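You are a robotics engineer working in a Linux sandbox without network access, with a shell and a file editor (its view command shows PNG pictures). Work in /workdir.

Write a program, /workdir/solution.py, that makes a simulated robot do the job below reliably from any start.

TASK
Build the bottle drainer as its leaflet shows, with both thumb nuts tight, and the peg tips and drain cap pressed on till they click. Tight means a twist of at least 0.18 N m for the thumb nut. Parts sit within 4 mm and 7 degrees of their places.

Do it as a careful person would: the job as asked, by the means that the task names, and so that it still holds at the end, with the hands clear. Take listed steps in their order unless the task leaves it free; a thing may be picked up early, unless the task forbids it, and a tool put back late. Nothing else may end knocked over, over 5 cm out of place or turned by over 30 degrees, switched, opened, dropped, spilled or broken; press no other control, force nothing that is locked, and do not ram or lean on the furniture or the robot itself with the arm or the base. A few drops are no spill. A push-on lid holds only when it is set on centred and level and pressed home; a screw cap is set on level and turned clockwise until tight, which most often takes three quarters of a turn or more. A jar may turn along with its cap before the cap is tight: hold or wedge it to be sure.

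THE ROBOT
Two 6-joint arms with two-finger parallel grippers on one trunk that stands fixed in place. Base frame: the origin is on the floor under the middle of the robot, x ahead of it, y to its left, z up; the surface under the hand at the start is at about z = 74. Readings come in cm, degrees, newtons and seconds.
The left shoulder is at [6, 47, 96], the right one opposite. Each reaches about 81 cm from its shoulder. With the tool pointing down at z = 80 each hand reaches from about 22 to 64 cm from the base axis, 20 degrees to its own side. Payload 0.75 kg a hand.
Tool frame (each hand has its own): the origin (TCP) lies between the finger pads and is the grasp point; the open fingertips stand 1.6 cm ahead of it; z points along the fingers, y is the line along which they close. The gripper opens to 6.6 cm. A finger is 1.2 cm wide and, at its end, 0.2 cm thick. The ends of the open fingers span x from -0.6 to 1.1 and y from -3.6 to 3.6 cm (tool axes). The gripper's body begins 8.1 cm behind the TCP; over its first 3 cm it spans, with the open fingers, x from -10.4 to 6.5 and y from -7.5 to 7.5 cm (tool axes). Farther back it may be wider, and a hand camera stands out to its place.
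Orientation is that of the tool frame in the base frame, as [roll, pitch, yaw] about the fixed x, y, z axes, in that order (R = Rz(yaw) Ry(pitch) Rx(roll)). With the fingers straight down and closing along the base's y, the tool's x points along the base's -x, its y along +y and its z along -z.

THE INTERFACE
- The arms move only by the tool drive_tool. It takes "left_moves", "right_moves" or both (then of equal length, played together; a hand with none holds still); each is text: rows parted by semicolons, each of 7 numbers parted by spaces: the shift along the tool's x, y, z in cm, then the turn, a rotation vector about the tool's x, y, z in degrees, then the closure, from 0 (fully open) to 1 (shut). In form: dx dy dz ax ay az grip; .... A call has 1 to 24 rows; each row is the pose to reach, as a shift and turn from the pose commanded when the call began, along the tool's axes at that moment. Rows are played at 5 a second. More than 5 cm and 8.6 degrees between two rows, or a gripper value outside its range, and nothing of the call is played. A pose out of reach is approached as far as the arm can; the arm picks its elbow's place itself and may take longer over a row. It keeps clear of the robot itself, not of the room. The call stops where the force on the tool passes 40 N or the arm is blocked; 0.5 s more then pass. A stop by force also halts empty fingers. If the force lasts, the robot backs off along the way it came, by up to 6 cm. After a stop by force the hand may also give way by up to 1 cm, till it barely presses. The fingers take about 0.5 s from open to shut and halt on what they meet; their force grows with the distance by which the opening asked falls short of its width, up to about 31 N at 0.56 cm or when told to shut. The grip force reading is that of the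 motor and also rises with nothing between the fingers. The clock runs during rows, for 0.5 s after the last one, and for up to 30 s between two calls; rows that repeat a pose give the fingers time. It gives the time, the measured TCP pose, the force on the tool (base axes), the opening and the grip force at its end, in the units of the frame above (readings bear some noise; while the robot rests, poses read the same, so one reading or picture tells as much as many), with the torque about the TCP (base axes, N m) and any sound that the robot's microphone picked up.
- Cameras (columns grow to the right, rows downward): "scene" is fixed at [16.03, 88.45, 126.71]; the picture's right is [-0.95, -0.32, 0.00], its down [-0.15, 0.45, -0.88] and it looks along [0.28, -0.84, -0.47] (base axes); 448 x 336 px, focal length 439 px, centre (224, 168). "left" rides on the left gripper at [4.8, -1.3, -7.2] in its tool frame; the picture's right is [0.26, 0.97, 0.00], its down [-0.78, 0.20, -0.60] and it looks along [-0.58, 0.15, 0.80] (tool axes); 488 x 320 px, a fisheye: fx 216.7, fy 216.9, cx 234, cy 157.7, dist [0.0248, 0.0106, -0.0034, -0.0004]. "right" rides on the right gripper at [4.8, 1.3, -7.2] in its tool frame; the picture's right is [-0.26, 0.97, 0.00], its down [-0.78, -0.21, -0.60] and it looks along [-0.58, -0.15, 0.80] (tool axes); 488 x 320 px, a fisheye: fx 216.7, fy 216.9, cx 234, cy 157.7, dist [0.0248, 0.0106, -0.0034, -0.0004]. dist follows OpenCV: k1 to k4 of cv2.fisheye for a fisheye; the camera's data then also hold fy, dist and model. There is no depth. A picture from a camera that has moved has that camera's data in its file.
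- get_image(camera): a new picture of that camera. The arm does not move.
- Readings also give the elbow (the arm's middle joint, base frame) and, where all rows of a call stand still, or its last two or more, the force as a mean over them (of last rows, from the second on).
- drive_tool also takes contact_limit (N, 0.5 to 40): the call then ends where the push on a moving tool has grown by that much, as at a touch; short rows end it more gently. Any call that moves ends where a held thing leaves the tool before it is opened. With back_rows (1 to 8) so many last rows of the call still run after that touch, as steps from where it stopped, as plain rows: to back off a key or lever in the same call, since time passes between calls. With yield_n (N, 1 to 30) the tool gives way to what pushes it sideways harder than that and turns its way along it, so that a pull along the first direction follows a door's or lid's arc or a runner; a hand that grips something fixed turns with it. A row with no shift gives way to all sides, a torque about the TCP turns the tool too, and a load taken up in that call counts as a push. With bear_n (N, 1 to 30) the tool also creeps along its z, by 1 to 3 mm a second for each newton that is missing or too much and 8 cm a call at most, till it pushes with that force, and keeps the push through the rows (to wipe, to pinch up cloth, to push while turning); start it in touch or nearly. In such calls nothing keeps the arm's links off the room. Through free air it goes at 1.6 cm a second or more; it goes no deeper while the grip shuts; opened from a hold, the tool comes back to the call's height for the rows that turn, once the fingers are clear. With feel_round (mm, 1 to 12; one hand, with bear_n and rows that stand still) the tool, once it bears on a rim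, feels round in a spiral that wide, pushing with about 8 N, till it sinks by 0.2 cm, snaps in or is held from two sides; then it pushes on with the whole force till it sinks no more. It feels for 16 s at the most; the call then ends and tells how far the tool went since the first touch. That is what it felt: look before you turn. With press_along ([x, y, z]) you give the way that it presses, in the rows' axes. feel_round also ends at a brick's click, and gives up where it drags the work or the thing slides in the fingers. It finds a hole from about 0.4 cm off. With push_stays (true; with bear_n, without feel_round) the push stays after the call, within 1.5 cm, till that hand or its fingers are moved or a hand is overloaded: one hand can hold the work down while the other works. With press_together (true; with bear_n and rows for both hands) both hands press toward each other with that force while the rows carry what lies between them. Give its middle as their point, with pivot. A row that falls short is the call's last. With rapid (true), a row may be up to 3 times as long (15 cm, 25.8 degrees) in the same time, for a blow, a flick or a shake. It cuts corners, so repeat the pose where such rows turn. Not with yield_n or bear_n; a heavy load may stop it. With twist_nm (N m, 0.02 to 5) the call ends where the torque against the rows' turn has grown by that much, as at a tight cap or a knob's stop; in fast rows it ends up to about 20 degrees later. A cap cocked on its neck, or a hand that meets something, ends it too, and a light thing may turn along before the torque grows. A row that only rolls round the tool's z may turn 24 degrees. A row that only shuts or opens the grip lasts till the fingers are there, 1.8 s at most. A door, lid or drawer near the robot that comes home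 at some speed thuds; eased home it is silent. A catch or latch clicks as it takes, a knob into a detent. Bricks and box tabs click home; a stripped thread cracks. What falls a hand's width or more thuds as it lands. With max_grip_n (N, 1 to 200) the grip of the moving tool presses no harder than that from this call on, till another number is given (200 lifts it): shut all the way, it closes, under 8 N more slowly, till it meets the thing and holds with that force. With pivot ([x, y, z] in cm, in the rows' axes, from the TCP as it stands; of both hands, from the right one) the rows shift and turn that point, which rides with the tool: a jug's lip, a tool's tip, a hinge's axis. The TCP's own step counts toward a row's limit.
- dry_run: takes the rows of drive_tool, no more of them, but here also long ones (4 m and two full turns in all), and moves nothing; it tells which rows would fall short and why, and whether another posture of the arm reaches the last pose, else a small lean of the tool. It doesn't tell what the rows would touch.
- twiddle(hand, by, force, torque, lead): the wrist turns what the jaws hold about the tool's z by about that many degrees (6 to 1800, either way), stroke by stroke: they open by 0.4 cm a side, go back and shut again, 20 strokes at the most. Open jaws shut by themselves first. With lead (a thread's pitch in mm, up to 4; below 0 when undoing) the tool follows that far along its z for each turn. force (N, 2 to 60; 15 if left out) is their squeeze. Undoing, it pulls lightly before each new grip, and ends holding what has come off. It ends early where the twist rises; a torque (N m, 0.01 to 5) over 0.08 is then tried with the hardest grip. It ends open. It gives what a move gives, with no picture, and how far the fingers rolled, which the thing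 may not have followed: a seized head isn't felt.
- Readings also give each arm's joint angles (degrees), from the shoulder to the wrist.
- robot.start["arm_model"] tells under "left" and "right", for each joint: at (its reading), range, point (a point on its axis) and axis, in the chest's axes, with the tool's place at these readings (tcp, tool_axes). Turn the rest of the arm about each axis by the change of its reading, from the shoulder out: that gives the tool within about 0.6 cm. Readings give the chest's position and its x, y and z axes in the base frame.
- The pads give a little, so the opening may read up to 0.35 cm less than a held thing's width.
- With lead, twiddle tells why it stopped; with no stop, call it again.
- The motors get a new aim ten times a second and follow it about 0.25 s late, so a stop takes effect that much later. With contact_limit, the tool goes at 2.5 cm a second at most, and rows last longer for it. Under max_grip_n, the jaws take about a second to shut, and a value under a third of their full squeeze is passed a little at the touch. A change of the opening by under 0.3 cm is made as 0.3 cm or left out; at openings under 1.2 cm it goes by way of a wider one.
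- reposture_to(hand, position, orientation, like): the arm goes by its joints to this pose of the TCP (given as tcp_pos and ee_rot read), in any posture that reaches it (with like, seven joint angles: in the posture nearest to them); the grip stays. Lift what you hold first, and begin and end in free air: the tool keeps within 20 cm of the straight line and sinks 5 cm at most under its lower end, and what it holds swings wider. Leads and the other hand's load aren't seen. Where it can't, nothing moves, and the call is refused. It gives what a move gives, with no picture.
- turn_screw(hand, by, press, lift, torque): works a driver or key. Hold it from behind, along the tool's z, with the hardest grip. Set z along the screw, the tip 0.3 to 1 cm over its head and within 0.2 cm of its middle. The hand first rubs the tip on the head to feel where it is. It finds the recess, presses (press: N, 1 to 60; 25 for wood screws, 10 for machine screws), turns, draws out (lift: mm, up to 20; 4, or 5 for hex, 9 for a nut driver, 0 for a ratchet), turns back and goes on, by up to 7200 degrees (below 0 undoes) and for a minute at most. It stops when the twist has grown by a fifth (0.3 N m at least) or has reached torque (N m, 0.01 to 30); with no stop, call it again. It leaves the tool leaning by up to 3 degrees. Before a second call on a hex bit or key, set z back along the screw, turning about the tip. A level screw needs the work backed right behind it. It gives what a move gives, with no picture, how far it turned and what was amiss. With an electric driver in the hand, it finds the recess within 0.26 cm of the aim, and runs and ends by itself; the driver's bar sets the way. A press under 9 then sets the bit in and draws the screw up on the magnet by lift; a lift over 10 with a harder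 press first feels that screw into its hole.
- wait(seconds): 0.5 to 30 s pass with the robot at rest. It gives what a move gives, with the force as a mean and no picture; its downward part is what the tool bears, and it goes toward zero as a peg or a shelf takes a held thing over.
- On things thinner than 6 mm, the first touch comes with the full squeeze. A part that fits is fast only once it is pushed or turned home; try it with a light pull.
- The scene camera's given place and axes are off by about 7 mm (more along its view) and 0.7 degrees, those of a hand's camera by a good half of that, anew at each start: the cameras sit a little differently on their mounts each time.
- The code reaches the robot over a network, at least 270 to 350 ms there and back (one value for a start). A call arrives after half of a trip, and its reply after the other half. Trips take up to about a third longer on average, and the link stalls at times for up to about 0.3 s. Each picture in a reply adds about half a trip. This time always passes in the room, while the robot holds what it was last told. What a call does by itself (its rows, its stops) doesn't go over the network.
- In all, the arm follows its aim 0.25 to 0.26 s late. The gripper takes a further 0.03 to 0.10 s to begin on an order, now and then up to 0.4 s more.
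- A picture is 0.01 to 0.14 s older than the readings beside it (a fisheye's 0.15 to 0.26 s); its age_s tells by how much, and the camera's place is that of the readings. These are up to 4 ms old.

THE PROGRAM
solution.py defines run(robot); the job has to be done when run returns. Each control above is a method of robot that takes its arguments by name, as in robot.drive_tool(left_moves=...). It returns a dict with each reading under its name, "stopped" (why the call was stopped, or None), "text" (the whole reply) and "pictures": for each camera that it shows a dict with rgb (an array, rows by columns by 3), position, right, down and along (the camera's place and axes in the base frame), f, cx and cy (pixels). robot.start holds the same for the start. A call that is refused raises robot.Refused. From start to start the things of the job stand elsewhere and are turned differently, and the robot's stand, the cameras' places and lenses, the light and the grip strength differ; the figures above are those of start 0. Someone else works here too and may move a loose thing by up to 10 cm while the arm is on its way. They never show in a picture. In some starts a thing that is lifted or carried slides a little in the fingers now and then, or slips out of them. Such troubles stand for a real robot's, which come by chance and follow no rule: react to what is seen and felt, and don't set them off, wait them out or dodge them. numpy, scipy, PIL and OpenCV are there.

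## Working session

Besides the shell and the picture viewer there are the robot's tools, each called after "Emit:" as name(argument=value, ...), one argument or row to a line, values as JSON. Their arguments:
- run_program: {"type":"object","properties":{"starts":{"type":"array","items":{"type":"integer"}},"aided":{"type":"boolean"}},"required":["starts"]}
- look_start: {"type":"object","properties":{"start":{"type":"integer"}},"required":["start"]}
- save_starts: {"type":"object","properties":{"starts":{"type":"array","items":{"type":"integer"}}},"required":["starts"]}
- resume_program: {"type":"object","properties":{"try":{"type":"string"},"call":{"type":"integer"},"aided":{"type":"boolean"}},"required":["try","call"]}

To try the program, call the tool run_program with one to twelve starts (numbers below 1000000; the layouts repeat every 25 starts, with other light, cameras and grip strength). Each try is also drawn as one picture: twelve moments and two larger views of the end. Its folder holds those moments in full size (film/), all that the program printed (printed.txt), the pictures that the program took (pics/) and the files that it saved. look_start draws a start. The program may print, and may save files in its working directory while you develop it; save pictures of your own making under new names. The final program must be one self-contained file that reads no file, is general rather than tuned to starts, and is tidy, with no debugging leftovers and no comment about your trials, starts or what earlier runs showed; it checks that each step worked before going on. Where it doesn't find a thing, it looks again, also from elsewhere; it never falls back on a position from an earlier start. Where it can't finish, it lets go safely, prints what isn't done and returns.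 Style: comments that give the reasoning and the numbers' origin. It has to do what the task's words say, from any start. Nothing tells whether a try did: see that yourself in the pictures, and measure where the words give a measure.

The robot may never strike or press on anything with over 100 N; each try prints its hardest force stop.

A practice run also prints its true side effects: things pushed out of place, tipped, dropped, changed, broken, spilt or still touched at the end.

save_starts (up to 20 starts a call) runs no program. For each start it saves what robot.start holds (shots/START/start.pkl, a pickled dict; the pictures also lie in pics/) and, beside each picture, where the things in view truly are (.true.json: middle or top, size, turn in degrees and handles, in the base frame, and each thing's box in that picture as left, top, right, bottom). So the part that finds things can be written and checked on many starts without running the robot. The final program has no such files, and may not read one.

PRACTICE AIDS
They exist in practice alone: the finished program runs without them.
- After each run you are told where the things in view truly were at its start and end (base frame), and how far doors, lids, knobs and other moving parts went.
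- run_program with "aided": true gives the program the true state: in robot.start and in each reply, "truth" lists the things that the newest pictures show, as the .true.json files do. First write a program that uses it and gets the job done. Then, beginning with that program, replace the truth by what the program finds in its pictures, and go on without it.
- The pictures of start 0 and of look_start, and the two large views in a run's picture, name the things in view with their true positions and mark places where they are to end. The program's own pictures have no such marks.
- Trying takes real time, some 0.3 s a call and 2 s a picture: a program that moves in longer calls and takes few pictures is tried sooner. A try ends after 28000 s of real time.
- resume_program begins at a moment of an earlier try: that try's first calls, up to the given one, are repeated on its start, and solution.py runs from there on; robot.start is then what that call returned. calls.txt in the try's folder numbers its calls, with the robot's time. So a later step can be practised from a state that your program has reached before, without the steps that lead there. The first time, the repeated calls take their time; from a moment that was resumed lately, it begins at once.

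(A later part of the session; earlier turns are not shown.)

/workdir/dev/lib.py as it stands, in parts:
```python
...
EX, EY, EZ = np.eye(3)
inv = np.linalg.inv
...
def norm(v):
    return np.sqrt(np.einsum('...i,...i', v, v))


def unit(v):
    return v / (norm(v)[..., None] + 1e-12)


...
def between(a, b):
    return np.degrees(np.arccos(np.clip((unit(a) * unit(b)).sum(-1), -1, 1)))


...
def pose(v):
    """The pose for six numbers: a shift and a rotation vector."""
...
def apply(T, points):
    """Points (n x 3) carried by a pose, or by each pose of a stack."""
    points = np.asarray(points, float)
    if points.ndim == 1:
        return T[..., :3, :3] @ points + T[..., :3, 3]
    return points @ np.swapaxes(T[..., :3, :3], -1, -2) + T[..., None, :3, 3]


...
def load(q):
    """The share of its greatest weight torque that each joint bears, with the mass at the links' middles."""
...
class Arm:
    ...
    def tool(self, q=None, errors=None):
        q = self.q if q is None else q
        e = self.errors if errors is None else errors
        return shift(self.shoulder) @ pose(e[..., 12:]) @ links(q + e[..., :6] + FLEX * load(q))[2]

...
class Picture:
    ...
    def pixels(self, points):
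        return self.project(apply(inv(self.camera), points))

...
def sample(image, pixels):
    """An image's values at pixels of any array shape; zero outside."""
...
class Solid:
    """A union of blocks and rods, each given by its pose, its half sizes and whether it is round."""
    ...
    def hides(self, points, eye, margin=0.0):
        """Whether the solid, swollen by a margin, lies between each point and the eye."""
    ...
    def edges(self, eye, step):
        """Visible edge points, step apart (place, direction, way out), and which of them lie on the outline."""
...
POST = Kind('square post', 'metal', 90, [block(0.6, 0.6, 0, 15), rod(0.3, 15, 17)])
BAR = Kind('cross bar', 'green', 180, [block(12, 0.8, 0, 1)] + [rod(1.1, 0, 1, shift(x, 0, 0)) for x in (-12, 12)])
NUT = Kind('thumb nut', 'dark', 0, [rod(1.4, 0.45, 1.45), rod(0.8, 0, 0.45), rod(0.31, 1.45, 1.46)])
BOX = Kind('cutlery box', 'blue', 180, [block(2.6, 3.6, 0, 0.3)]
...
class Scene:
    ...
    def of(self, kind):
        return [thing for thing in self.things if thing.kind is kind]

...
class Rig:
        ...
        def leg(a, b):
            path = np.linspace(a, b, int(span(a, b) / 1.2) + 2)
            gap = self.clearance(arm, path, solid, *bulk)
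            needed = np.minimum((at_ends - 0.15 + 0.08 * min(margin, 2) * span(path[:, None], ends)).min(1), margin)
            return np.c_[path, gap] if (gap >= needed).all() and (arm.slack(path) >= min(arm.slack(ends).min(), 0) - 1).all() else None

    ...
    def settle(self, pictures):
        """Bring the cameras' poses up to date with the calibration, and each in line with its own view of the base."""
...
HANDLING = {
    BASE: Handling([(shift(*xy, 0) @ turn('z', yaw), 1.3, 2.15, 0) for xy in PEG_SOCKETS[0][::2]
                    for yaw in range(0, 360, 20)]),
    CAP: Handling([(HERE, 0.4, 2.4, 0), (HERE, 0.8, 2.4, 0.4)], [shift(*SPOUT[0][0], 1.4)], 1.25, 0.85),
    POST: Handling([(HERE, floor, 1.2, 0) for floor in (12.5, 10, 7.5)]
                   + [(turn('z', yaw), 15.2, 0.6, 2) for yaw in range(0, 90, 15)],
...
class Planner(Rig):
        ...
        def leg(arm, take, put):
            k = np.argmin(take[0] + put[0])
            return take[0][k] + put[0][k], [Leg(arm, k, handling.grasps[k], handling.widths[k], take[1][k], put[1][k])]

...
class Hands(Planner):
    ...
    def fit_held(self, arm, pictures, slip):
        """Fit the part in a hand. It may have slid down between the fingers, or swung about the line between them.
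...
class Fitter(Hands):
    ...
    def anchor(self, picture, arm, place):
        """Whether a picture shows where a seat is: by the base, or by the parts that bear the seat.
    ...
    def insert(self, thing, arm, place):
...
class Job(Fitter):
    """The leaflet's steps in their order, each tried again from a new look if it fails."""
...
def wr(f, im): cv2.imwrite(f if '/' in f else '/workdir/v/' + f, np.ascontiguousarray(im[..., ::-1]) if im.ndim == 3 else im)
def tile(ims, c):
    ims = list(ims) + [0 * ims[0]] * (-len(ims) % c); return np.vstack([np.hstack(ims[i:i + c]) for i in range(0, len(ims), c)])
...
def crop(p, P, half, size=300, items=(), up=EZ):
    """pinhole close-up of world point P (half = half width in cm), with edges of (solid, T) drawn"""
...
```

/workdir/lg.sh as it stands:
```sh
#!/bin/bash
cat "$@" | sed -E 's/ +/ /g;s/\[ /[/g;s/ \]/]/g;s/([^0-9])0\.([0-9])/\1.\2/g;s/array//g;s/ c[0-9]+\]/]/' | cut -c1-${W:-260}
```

View /workdir/v/a.png

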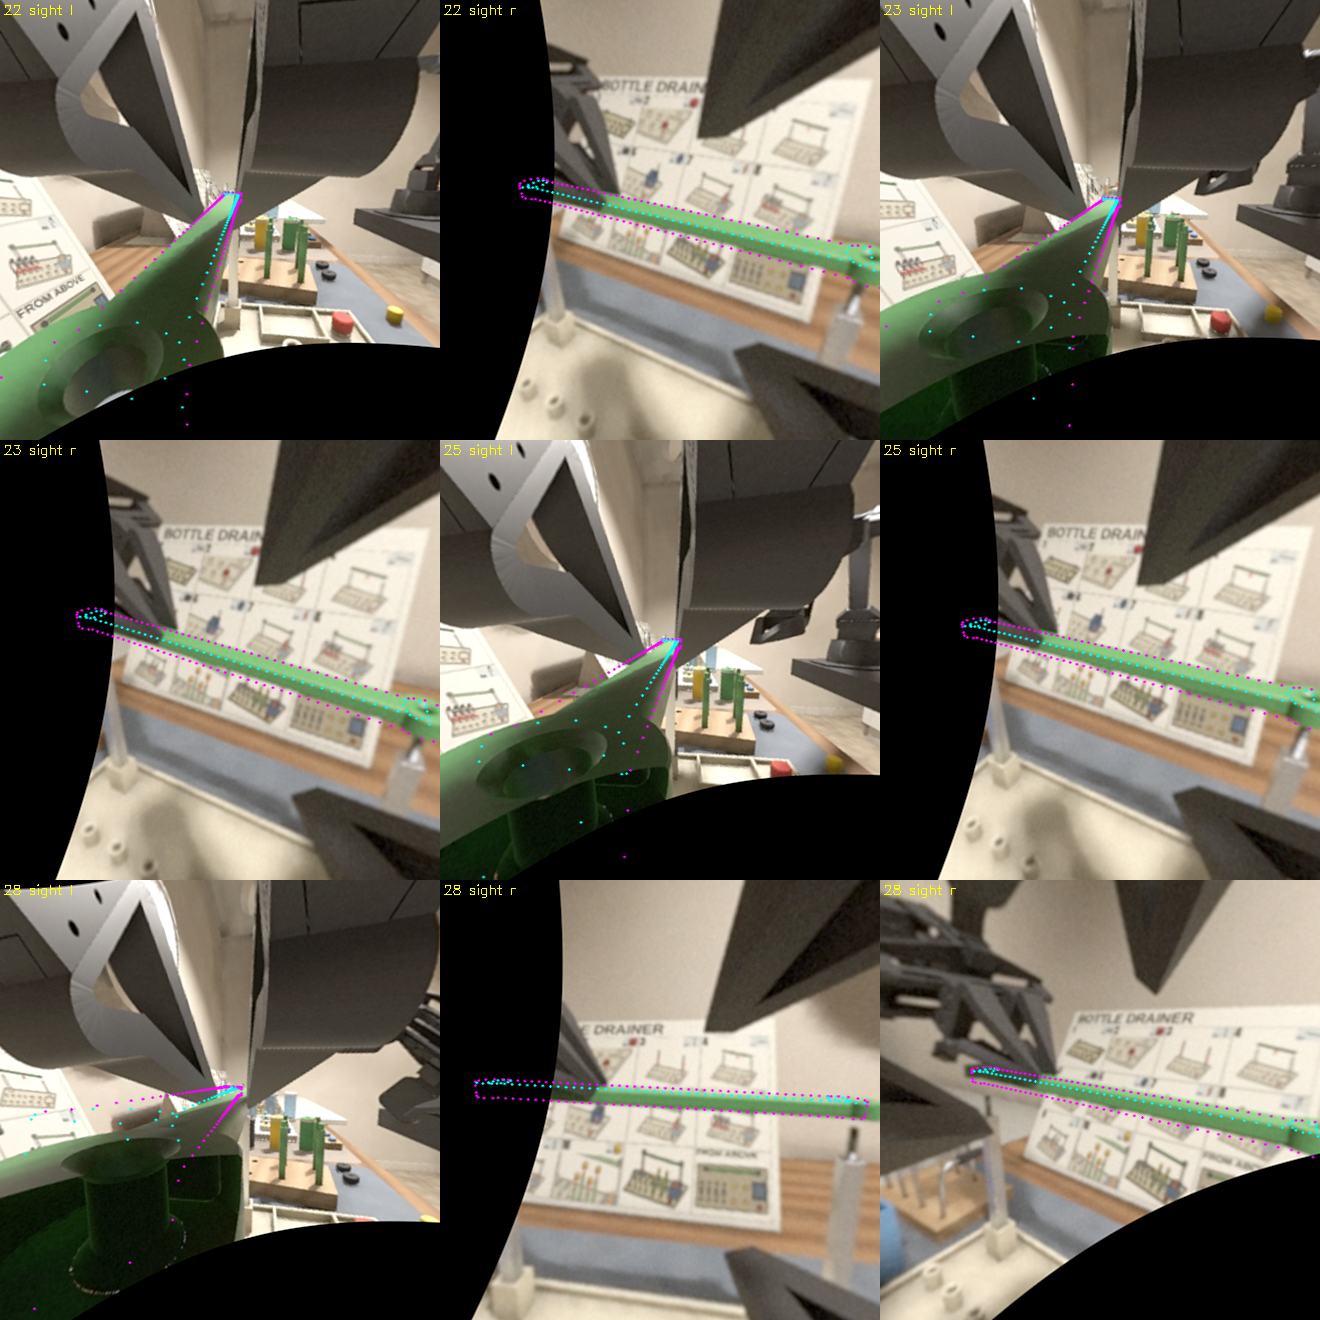

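```bash
cd /workdir && for r in runs/01[567]_start??; do awk -v s=${r##*start} '/===== cross bar/{p=1; l=l" "$7} /===== thumb|===== cutl/{p=0} p&&/\] in \[/{n++} p&&/sight/{for(i=1;i<=NF;i++) if($i=="share") sh=sh" "substr($(i+1),3)} END{printf "%s%s n%d (%s ); ", s,l,n,sh}' $r/out.txt; done; echo; sed -n 86,135p runs/017_start69/out.txt | grep -v twists | W=160 ./lg.sh | sed -E "s/^\[([0-9]+) [0-9]+s\]/\1/; s/thumb nut //; s/share //; s/base //; s/\['.*//; s/entry 1.05//"
```

```text
47 L35 n1 ( 78 76 ); 48 R50 n2 ( 68 65 ); 49 n0 ( ); 50 L0 n1 ( 68 69 ); 51 L45 n1 ( 71 ); 52 R45+L50 n4 ( 69 63 62 63 ); 53 n0 ( ); 54 L45 n1 ( 73 ); 55 L35 n1 ( 72 76 ); 56 L15 n1 ( 83 79 ); 57 R45 n1 ( 67 ); 58 L10 n1 ( 53 ); 59 R40 n1 ( 78 ); 60 L40 n1 ( 72 72 ); 61 L25 n1 ( 68 ); 62 L40 n1 ( 80 ); 63 L30 n1 ( 81 81 78 ); 64 L40 n1 ( 69 70 ); 65 L30 n2 ( 76 69 66 67 ); 66 L20 n1 ( 73 ); 67 L20 inf inf inf inf n0 ( ); 68 L45 n1 ( 74 ); 69 L40 n1 ( 61 ); 70 L50 L50 R20+L60 n6 ( 58 45 36 40 35 30 41 ); 71 R40 n2 ( 64 61 52 ); 72 L35 n1 ( 55 ); 73 R50 R50 n3 ( 73 48 69 ); 74 L35 L45 n1 ( 61 ); 85 L40 n1 ( 53 50 ); 90 L30 n1 ( 54 ); 
452 ===== L40 2.38
454 #42 take [43] .85 off [-.13 -.05 0. -0. -0. 0.]
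457 gripped 2.63 [.26 .06 -.19]
463 #43 sight [-100, -100] .68:.31 .82:.13 2 .56 unsure .054 off [-.42 -.19 .23 -.02 3.28 -.04]
466 in [.19 -.17 1.06]  [-.01 -.13 .46] [-.03 -.05 .1]
470 #44 sight [-100, -100] .66:.34 .79:.08 2 .55 unsure .054 off [.37 -.15 .18 .26 1.82 .02]
473 in [.28 -.24 1.22]  [-.03 -.03 .27] [-.04 -.02 .28]
477 #45 sight [-100, -100] .79:.38 .75:.23 2 .60 unsure .057 off [-.5 0. -.13 .24 1.93 -.05]
480 in [.07 -.25 .87]  [.08 -.11 1.12] [-.14 -.12 .13]
484 #46 sight [-100, -100] .81:.14 .87:.13 2 .71 unsure .052 off [.29 .14 .05 .55 4.24 -.03]
487 in [.03 -.12 1.09]  [-.02 -.03 .42] [-.08 -.09 .4]
488 TROUBLE fit the did not enter its seat 
499 looked again [60.98 4.23 91.] []
499 ===== L40 1.40
504 #47 sight [-100, -100] .66:.20 .76:.17 2 .67 unsure .053 off [.22 .04 .08 .31 .01 .01]
507 in [.16 -.24 1.15]  [.15 .04 .28] [.09 -.05 .23]
511 #48 sight [-100, -100] .76:.10 .80:.15 2 .66 unsure .050 off [-.19 -.01 -.04 -.02 .14 -.01]
514 in [.3 -.05 1.12]  [-.15 -.22 1.24] [.03 .13 .08]
518 #49 sight [-100, -100] .71:.06 .78:.08 2 .64 unsure .059 off [-.12 .09 .01 .04 -.04 -0.]
521 in [.26 -.07 .74]  [-.12 -.09 1.28] [.02 -.04 .29]
525 #50 sight [-100, -100] .60:.12 .84:.15 2 .57 unsure .060 off [.39 -.01 -.02 -.01 -2.58 -.01]
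528 in [.17 -.1 1.06]  [-.22 -.04 .24] [-.2 -.03 .43]
529 TROUBLE fit the did not enter its seat 
552 looked again [38.75 -6.49 74.] []
552 ===== L50 3.13
555 #51 take [35] .80 off [-.15 .04 0. 0. -0. 0.]
558 gripped 2.56 [0. .03 -.01]
564 #52 sight [-100, -100] .72:.11 .74:.11 2 .57 unsure .059 off [-.26 -.09 .12 .39 -.89 -.04]
567 in [.22 -.24 1.09]  [.1 .01 .71] [-0. -.11 .05]
571 #53 sight [-100, 71] .74:.20 .74:.08 2 .68 unsure .050 off [-.3 -.07 -.05 -.12 2.79 -.02]
574 in [.15 -.05 1.03]  [-.01 -.12 .4] [-.04 -.07 .12]
578 #54 sight [-100, 62] .64:.21 .51:.07 2 .63 unsure .049 off [.12 -.02 .24 .1 .33 0.]
581 in [.25 -.2 1.24]  [-.11 -.05 .72] [.02 -0. .37]
586 #55 sight [-100, 65] .73:.11 .74:.03 2 .63 unsure .059 off [-.12 .06 -.05 .06 -.05 .01]
589 in [.33 -.13 1.17]  [.06 -.11 1.33] [.06 .03 .17]
590 TROUBLE fit the did not enter its seat 
614 looked again [38.87 -6.84 74.] []
614 ===== L40 3.46
617 #56 take [-100] .73 off [-.06 .06 -.01 0. -0. -0.]
620 gripped 2.56 [.01 -.04 -.07]
627 #57 sight [81, 72] .00:.00 .75:.03 2 .74 unsure .037 off [-.01 -.01 .06 -.08 -.27 0.]
630 in [.19 -.08 .6]  [.11 -.07 .75] [-.06 -.02 -.09]
637 #58 nut [-100] .83 [-.14 -.09 .55] 0 [60.95 4.22]
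646 #59 nut [-100] .80 [-.11 -.15 .59] 0 [60.95 4.22]
656 #60 nut [-100] .62 [-.3 .03 .56] 76 [60.95 4.22]
666 #61 nut [-100] .60 [-.34 -.03 .55] 152 [60.95 4.22]
```

```bash
cd /workdir && cat > /tmp/p.py <<'E'
import sys; sys.path.insert(0,'dev')
from lib import *
arms,sc=pickle.load(open('runs/017_start69/fail488.pkl','rb'))
post=min(sc.of(POST),key=lambda t:t.pose[1,3]); print(post.pose[:3,3])
ims=[]
for n in (43,44,45,46,53,55,57):
    tag,kind,pics,T=pickle.load(open(f'runs/017_start69/tr/{n}.pkl','rb'))
    for p in pics:
        im=crop(p,apply(T,-1*EZ),4,300,[(kind.solid,T),(POST.solid,post.pose)]); cv2.putText(im,f'{n} {p.arm.side[0]} {np.round(p.camera[:3,3]-T[:3,3])}',(3,14),0,.45,(255,0,0),1); ims.append(im)
wr('a.png',tile(ims,4))
E
python /tmp/p.py
```

```text
[60.98  4.23 75.  ]
```

View /workdir/v/a.png

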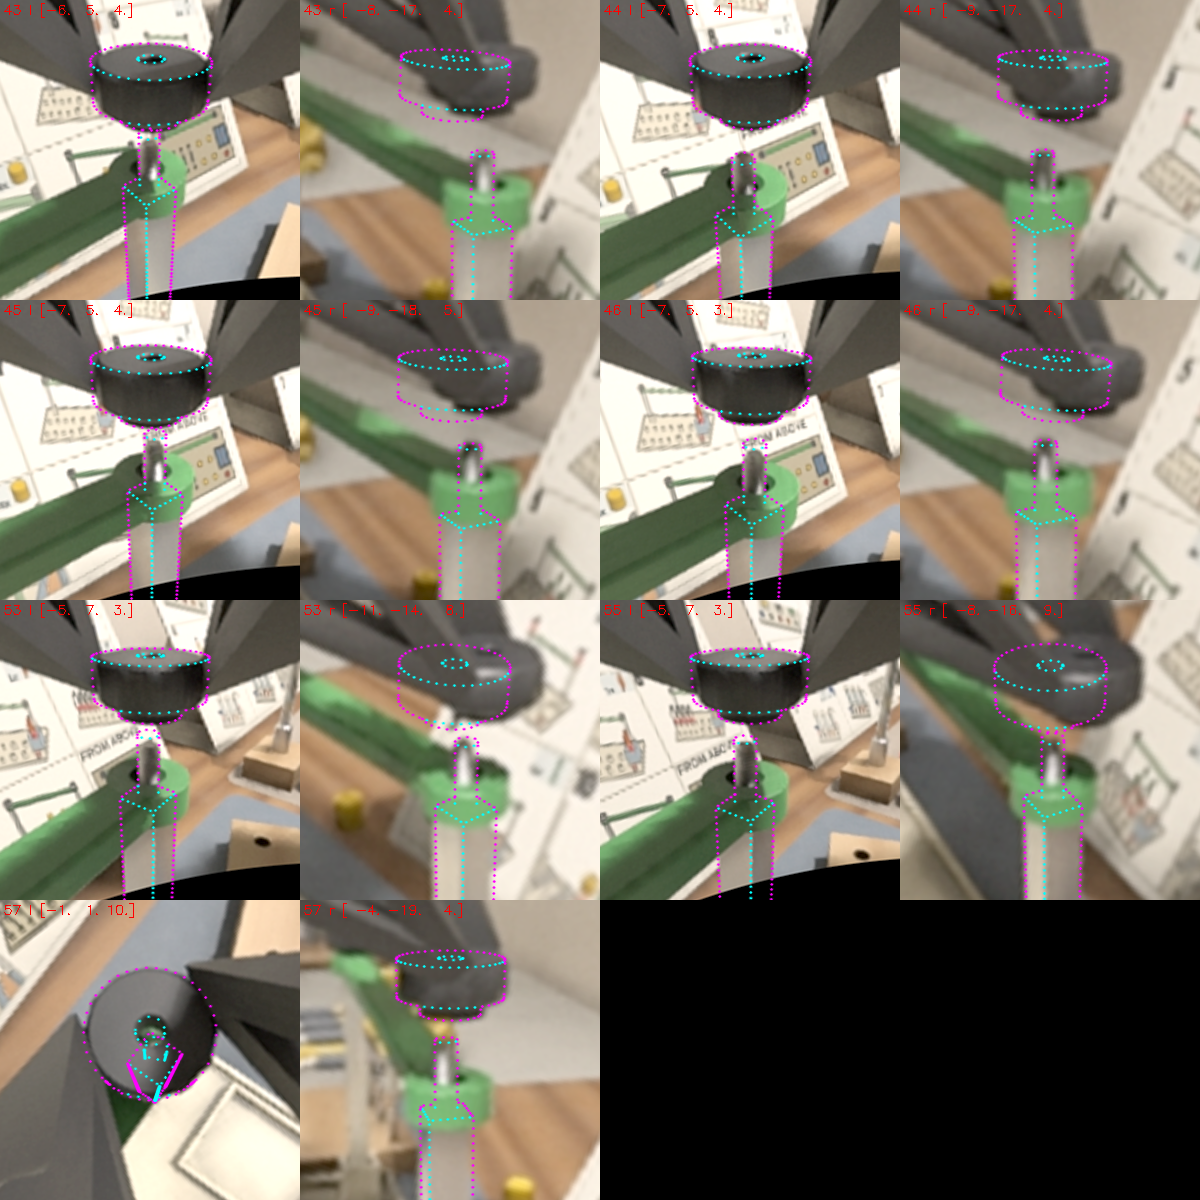

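```bash
cd /workdir && cat > tn2.py <<'E'
# tries per insertion, by kind
import glob,re,sys,collections
D=collections.defaultdict(list)
for r in sorted(sum([glob.glob(f'runs/{a}_start*') for a in sys.argv[1:]],[])):
    cur=None
    for l in open(r+'/out.txt'):
        m=re.search(r'===== ([a-z ]+) ([LR]\S+)',l)
        if m: cur=[r.split('start')[1],m[2].split('+')[-1],0]; D[m[1]].append(cur)
        elif '] in [' in l and cur: cur[2]+=1
for k,v in D.items():
    v=[x for x in v if x[2]]
    print(k,len(v),dict(sorted(collections.Counter(x[2] for x in v).items())),' '.join(f'{s}:{a}x{n}' for s,a,n in v if n>(2 if len(v)>70 or 'post' in k else 1)))
E
python tn2.py 016 017
cat > t40.py <<'E'
import sys; sys.path.insert(0,'dev')
from lib import *
import lib
arms,sc=pickle.load(open('runs/017_start69/fail488.pkl','rb'))
J=Job.__new__(Job); J.scene=sc
ims=[]
for n in (43,44,45,46,47,48,49,50,52,53,54,55):
    tag,kind,pics,T0=pickle.load(open(f'runs/017_start69/tr/{n}.pkl','rb')); arm=pics[0].arm
    if n>51: J.scene=pickle.load(open('runs/017_start69/fail590.pkl','rb'))[1]
    J.settle(pics); c0=[p.camera for p in pics]; place=min(HANDLING[NUT].places,key=lambda P:norm((J.scene.base.pose@P-T0)[:3,3])); g=(J.scene.base.pose@place)[:3,3]
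    ok=[J.anchor(p,arm,place) for p in pics]
    T,share,doubt,piv=J.fit_held(arm,pics,.3)
    print(n,[apply(p.camera@inv(c),g)-g for p,c in zip(pics,c0)],'%.2f'%share,(T-arm.tool()@inv(arm.leg.grasp))[:3,3],'tilt %.1f'%between(T[:3,2],EZ))
    post=min(J.scene.of(POST),key=lambda t:t.pose[1,3])
    for p in pics: ims.append(crop(p,apply(T,-.5*EZ),3,160,[(kind.solid,T),(POST.solid,post.pose)]))
wr('a.png',tile(ims,8))
E
python t40.py | ./lg.sh
```

```text
drain cap 20 {1: 17, 2: 3} 63:L15x2 69:R20x2 70:R15x2
square post 41 {1: 20, 2: 19, 3: 1, 4: 1} 57:L55x4 69:L55x3
cross bar 21 {1: 16, 2: 4, 4: 1} 65:L30x2 70:L50x4 70:L50x2 71:R40x2 73:R50x2
thumb nut 43 {1: 38, 2: 1, 3: 1, 4: 3} 69:L40x4 69:L40x4 69:L50x4 70:R45x3 90:R35x2
cutlery box 20 {1: 19, 2: 1} 64:L50x2
divider 20 {1: 20} 
saucer hoop 76 {1: 73, 2: 2, 4: 1} 60:L16x4
bottle peg 76 {1: 65, 2: 7, 3: 3, 4: 1} 57:R30x3 61:R20x3 62:R45x3 69:L50x4
peg tip 74 {1: 72, 4: 2} 60:L20x4 60:L20x4
43 [([-.3 , .04, -.06]), ([-.07, .06, .07])] .55 [-.79 .47 .2] tilt 3.8
44 [([-.12, -.29, .13]), ([-.05, .04, .05])] .55 [-.65 .16 .32] tilt 2.0
45 [([-.38, -.01, -.11]), ([-.14, .15, .1])] .58 [-1.05 .57 .13] tilt 2.1
46 [([-.12, -.07, -.03]), ([.1 , .01, .08])] .69 [-.86 .57 .19] tilt 4.4
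47 [([-.01, -.23, .04]), ([.15, .01, .08])] .67 [-.53 .6 .19] tilt .6
48 [([-.11, -.07, 0.]), ([.07, .05, .11])] .66 [-.65 .77 .15] tilt .5
49 [([-.06, .03, -0.]), ([0. , .06, .06])] .64 [-.63 .93 .17] tilt .5
50 [([-.1 , -.01, -.05]), ([.08, .03, .1])] .60 [-.65 .85 .09] tilt .1
52 [([-.02, -.08, .08]), ([.13, .01, .1])] .62 [-.13 .08 .13] tilt 1.1
53 [([-.12, -.03, -.07]), ([.08, .02, .04])] .67 [-.4 .39 .09] tilt 3.0
54 [([-.14, -.1 , .04]), ([.06, .05, .02])] .65 [-.45 .36 .18] tilt .4
55 [([-.07, -.04, .07]), ([.02, -.02, -.01])] .64 [-.44 .5 .23] tilt .3
```

```bash
cd /workdir && cp -r src o5 && cat > /tmp/p.py <<'E'
import sys; sys.path.insert(0,'dev')
from lib import *
arms,sc=pickle.load(open('runs/017_start69/fail488.pkl','rb'))
ims=[]
for r,n in ((69,43),(69,52),(69,53),(69,57),(70,34)):
    tag,kind,pics,T=pickle.load(open(f'runs/017_start{r}/tr/{n}.pkl','rb')); arm=pics[0].arm
    if n in(43,52,53): T=arm.tool()@inv(arm.leg.grasp)
    for p in pics:
        P=apply(T,.7*EZ); size=300; half=2.6; im=crop(p,P,half,size)
        e=p.camera[:3,3]; z=unit(P-e); x=unit(np.cross(z,EZ)); y=np.cross(z,x); d=norm(P-e)
        E,o=kind.solid.edges(apply(inv(T),e),d/70); W=apply(T,E[:,0])
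        k=(sample(p.free,p.pixels(W))>.99)&~Solid(p.other_arm).hides(apply(T,E[:,0]+.1*E[:,2]),e)
        for w,kk in zip(W-e,k):
            c=(np.array([w@x,w@y])/(w@z)*d+half)/(2*half)*size-.5; cv2.circle(im,tuple(np.int32(c*16)),14,(0,255,0) if kk else (255,0,0),-1,cv2.LINE_AA,4)
        ims.append(im)
wr('a.png',tile(ims,4))
E
python /tmp/p.py
```

```text
(no output)
```

View /workdir/v/a.png

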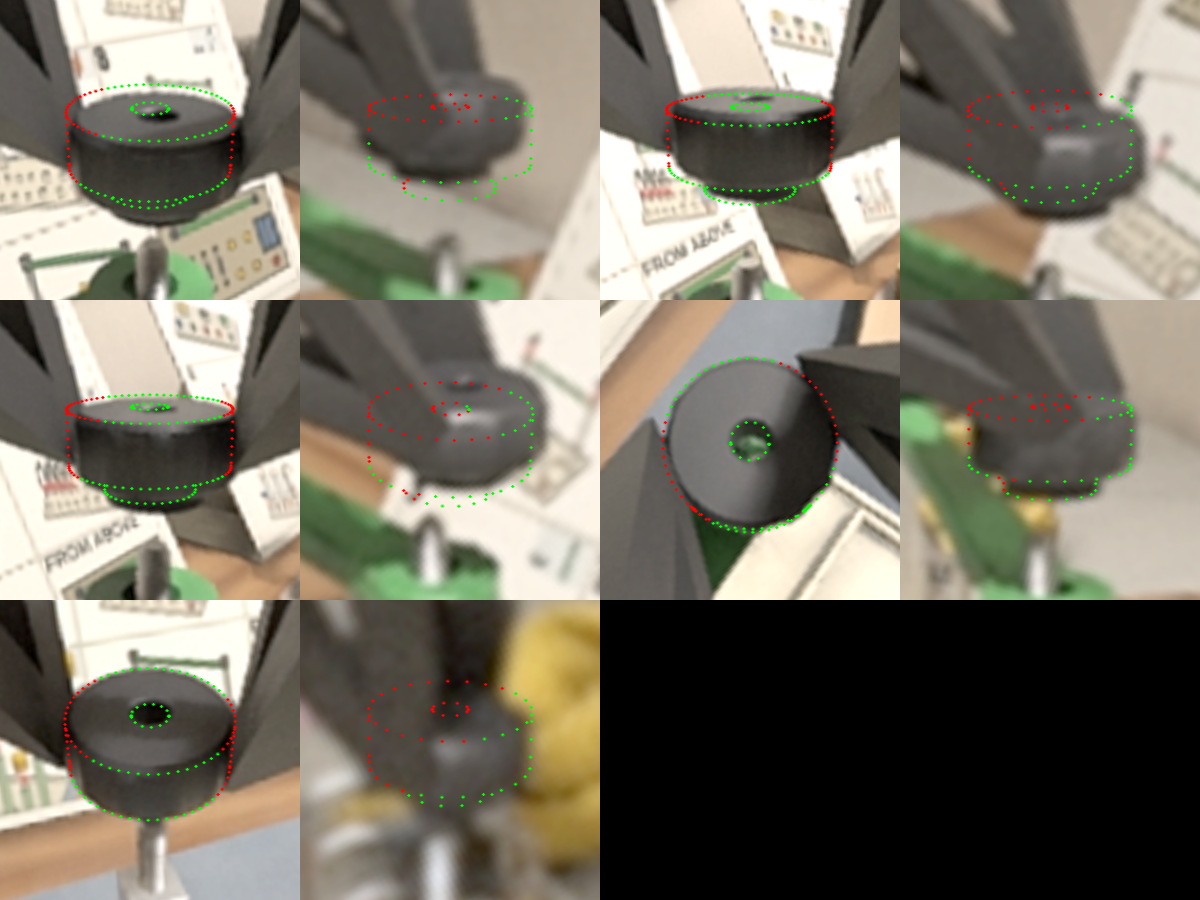

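```bash
cd /workdir && cat > /tmp/p.py <<'E'
import pickle,numpy as np,glob
np.set_printoptions(precision=2,suppress=True,linewidth=200)
A=[]
for run in sorted(glob.glob('runs/017_start??')):
    f=open(run+'/spy.pkl','rb'); last={}
    while True:
        try: n,name,kw,o=pickle.load(f)
        except EOFError: break
        if name=='drive_tool':
            s='left' if 'left_moves' in kw else 'right'; last[s]=np.array(o[s+'_tcp_pos']),o['t']
        if name=='get_image':
            s=kw['camera']; h='left' if s=='right' else 'right'
            if n<8 and run.endswith('69'): print(list(o))
            if h in last and h+'_tcp_pos' in o and o[h+'_width']<5.5 and o['t']-last[h][1]<15:
                d=np.array(o[h+'_tcp_pos'])-last[h][0]; A.append(np.r_[d,np.array(o[s+'_tcp_pos'])-last[s][0]])
                if run.endswith('69') and 460<n<630: print(n,d,'%.1f'%(o['t']-last[h][1]),end='; ')
A=np.array(A); print(); print(len(A),np.percentile(abs(A),[50,90,99],axis=0))
E
python /tmp/p.py
```

```text
['stopped', 'taken', 'truth']
['stopped', 'taken', 'truth']
Traceback (most recent call last):
  File "/tmp/p.py", line 17, in <module>
    A=np.array(A); print(); print(len(A),np.percentile(abs(A),[50,90,99],axis=0))
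                                         ~~~~~~~~~~~~~^^^^^^^^^^^^^^^^^^^^^^^^^^
IndexError: index -1 is out of bounds for axis 0 with size 0
```

```bash
cd /workdir && cat > tdrift.py <<'E'
import pickle,numpy as np,glob
np.set_printoptions(precision=2,suppress=True,linewidth=200)
A=[]
for run in sorted(glob.glob('runs/017_start??')):
    f=open(run+'/spy.pkl','rb'); last={}; lo={}
    while True:
        try: n,name,kw,o=pickle.load(f)
        except EOFError: break
        if name=='drive_tool':
            s='left' if 'left_moves' in kw else 'right'; last[s]=np.array(o[s+'_tcp_pos']),o['t']; lo=o
            if run.endswith('69') and (459<=n<=474 or 561<=n<=571): print(n,s[0],'%.1f'%o['t'],o['left_tcp_pos'],o['left_joint angles'],len(kw[s+'_moves'].split(';')))
        if name=='get_image':
            s=kw['camera']; h='left' if s=='right' else 'right'
            if h in last and h+'_tcp_pos' in lo and lo[h+'_width']<5.5 and 0<lo['t']-last[h][1]<15:
                d=np.array(lo[h+'_tcp_pos'])-last[h][0]; A.append(d)
A=np.array(A); print(); print(len(A),np.percentile(abs(A),[50,90,99],axis=0))
E
python tdrift.py; ls runs/017_start69/pics | head -3; cat runs/017_start69/pics/$(ls runs/017_start69/pics | grep json | tail -1) | cut -c1-600
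```

```text
459 l 1145.0 [60.25, 4.69, 99.54] [35.3, 47.4, 0.0, 37.4, 11.0, 55.4, -4.3] 12
460 l 1148.0 [60.64, 4.98, 95.6] [35.0, 48.0, 0.0, 43.6, 11.4, 49.3, -5.4] 11
462 r 1153.5 [60.66, 4.99, 95.79] [35.0, 47.9, 0.0, 43.5, 11.5, 49.3, -5.4] 19
464 l 1156.8 [61.33, 4.58, 95.08] [35.0, 47.9, 0.0, 46.3, 12.5, 43.5, -5.9] 6
465 l 1158.3 [61.32, 4.67, 94.72] [35.0, 47.8, 0.0, 47.1, 12.7, 42.8, -6.3] 3
466 l 1160.9 [61.55, 4.62, 94.64] [34.9, 47.6, 0.0, 48.2, 13.5, 40.6, -7.2] 8
467 l 1163.2 [61.3, 4.73, 95.52] [34.9, 47.3, 0.0, 46.6, 12.8, 43.6, -6.1] 7
469 r 1165.6 [61.31, 4.72, 95.68] [34.9, 47.2, 0.0, 46.5, 12.8, 43.6, -6.1] 3
471 l 1168.4 [61.23, 5.11, 94.71] [34.6, 45.7, 0.0, 51.9, 14.8, 38.6, -8.4] 5
472 l 1169.8 [61.23, 5.12, 94.73] [34.5, 45.7, 0.0, 52.0, 14.8, 38.5, -8.4] 2
473 l 1172.5 [61.55, 5.01, 94.59] [34.6, 45.5, 0.0, 53.3, 15.1, 35.5, -8.5] 9
474 l 1174.8 [61.31, 5.18, 95.35] [34.6, 45.3, 0.0, 51.5, 14.1, 39.0, -7.6] 7
561 l 1387.3 [61.0, 5.33, 96.49] [30.6, 44.1, 0.0, 55.1, 38.9, 38.9, -40.9] 11
563 r 1392.6 [61.0, 5.38, 96.27] [30.6, 44.2, 0.0, 55.2, 38.9, 38.8, -40.9] 18
565 l 1395.7 [61.28, 5.24, 95.78] [30.6, 45.5, 0.0, 53.5, 38.1, 39.6, -39.9] 6
566 l 1397.6 [61.2, 5.13, 95.11] [30.7, 45.7, 0.0, 54.3, 38.6, 38.7, -40.5] 4
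567 l 1400.1 [61.43, 5.07, 95.11] [30.6, 45.8, 0.0, 54.9, 40.7, 37.3, -42.8] 8
568 l 1402.7 [61.2, 5.2, 95.82] [30.6, 45.6, 0.0, 52.9, 37.3, 40.4, -39.0] 8
570 r 1407.1 [61.18, 5.13, 96.12] [30.7, 45.5, 0.0, 52.8, 37.3, 40.4, -39.0] 14

362 [[0.05 0.04 0.16]
 [0.19 0.11 0.37]
 [0.29 0.17 0.63]]
000_left.json
000_left.png
000_right.json
{"position": [51.36, 3.19, 94.92], "right": [-0.252, 0.921, -0.2972], "down": [0.0898, 0.328, 0.9404], "along": [0.9636, 0.2103, -0.1654], "f": 216.7, "cx": 234.0, "cy": 157.7, "fy": 216.9, "dist": [0.0248, 0.0106, -0.0034, -0.0004], "model": "fisheye", "age_s": 0.23}
```

```bash
cd /workdir && cat > /tmp/p.py <<'E'
import pickle,numpy as np,glob
np.set_printoptions(precision=3,suppress=True,linewidth=200)
A=[]
for run in sorted(glob.glob('runs/01[67]_start*')):
    f=open(run+'/spy.pkl','rb'); H={'left':None,'right':None}
    def close(h):
        if h and h[1][-1][0]-h[0]>6:
            for t,p in h[1][:-1]: A.append(np.r_[t-h[0],p-h[1][-1][1],h[2]])
    while True:
        try: n,name,kw,o=pickle.load(f)
        except EOFError: break
        if name=='reposture_to': H[kw['hand']]=None
        if name!='drive_tool': continue
        s='left' if 'left_moves' in kw else 'right'; R=np.array([r.split()[:6] for r in kw[s+'_moves'].split(';')],float)
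        if abs(R).max()>0:
            close(H[s]); rest=(abs(R-R[-1]).max(1)<1e-3).sum()-1; k=len(R)-rest-1
            H[s]=[o['t']-.5-.2*rest,[],np.linalg.norm(R[k,:3]-(R[k-1,:3] if k else 0))]
        for x in H:
            if H[x]: H[x][1].append((o['t'],np.array(o[x+'_tcp_pos'])))
A=np.array(A)
for a,b in ((0,.6),(.6,.8),(.8,1.2),(1.2,2),(2,2.5),(2.5,3),(3,4),(4,6)):
  for lo,hi in ((0,.6),(.6,2),(2,9)):
    m=(A[:,0]>a)&(A[:,0]<=b)&(A[:,4]>lo)&(A[:,4]<=hi)
    if m.sum()>3: print(a,b,'speed',lo,m.sum(),'mean',A[m,1:4].mean(0),'sd',A[m,1:4].std(0))
E
python /tmp/p.py
```

```text
0 0.6 speed 0 19 mean [-0.082 -0.008 -0.329] sd [0.085 0.053 0.173]
0 0.6 speed 0.6 103 mean [ 0.225  0.008 -0.071] sd [0.113 0.084 0.157]
0 0.6 speed 2 395 mean [ 0.29   0.013 -0.014] sd [0.127 0.093 0.166]
0.6 0.8 speed 0 34 mean [-0.07   0.034  0.048] sd [0.056 0.109 0.059]
0.6 0.8 speed 0.6 223 mean [-0.016  0.003 -0.468] sd [0.143 0.131 0.255]
0.8 1.2 speed 0 348 mean [0.033 0.001 0.093] sd [0.094 0.082 0.358]
0.8 1.2 speed 0.6 229 mean [ 0.008 -0.031  0.055] sd [0.129 0.11  0.337]
0.8 1.2 speed 2 194 mean [-0.004 -0.036  0.156] sd [0.127 0.129 0.286]
1.2 2 speed 2 13 mean [ 0.128 -0.019 -0.035] sd [0.072 0.027 0.127]
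2 2.5 speed 0 29 mean [-0.032  0.026  0.03 ] sd [0.044 0.049 0.041]
2 2.5 speed 2 7 mean [ 0.189  0.027 -0.03 ] sd [0.035 0.026 0.021]
2.5 3 speed 0 4 mean [-0.025 -0.037  0.012] sd [0.067 0.02  0.095]
2.5 3 speed 0.6 6 mean [ 0.038  0.062 -0.   ] sd [0.075 0.058 0.188]
2.5 3 speed 2 12 mean [ 0.083  0.012 -0.045] sd [0.12  0.068 0.146]
3 4 speed 0 110 mean [-0.01   0.01  -0.092] sd [0.092 0.066 0.314]
3 4 speed 0.6 189 mean [ 0.021 -0.019  0.053] sd [0.105 0.078 0.287]
3 4 speed 2 197 mean [ 0.049 -0.017  0.09 ] sd [0.125 0.083 0.24 ]
4 6 speed 0 202 mean [0.007 0.    0.035] sd [0.062 0.05  0.224]
4 6 speed 0.6 399 mean [ 0.021 -0.014 -0.043] sd [0.086 0.066 0.282]
4 6 speed 2 503 mean [ 0.08  -0.008  0.03 ] sd [0.108 0.061 0.205]
```

```bash
cd /workdir && cat > /tmp/p.py <<'E'
import pickle,numpy as np,glob,cv2
S=[]
for run in ['runs/017_start69','runs/017_start70','runs/017_start72']:
    f=open(run+'/spy.pkl','rb'); H={'left':None,'right':None}
    while True:
        try: n,name,kw,o=pickle.load(f)
        except EOFError: break
        if name=='reposture_to': H[kw['hand']]=None
        if name!='drive_tool': continue
        s='left' if 'left_moves' in kw else 'right'; R=np.array([r.split()[:6] for r in kw[s+'_moves'].split(';')],float)
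        if abs(R).max()>0:
            if H[s] and len(H[s])>2: S.append(np.array(H[s]))
            H[s]=[]
        for x in H:
            if H[x] is not None: H[x].append([o['t'],*o[x+'_tcp_pos']])
im=np.full((800,1200,3),255,np.uint8); rng=np.random.default_rng(0)
for s in S:
    home=abs(s[0,2])>45; c=tuple(int(v) for v in rng.integers(0,200,3))
    P=np.c_[(s[:,0]-s[0,0])*(12 if home else 60)+10,(200 if home else 600)-(s[:,3]-s[0,3])*200].astype(np.int32)
    if rng.random()<(.2 if home else .35):
        cv2.polylines(im,[P],False,c,1,cv2.LINE_AA)
        for p in P: cv2.circle(im,tuple(int(v) for v in p),2,c,-1)
cv2.imwrite('v/a.png',im)
E
python /tmp/p.py
```

```text
(no output)
```

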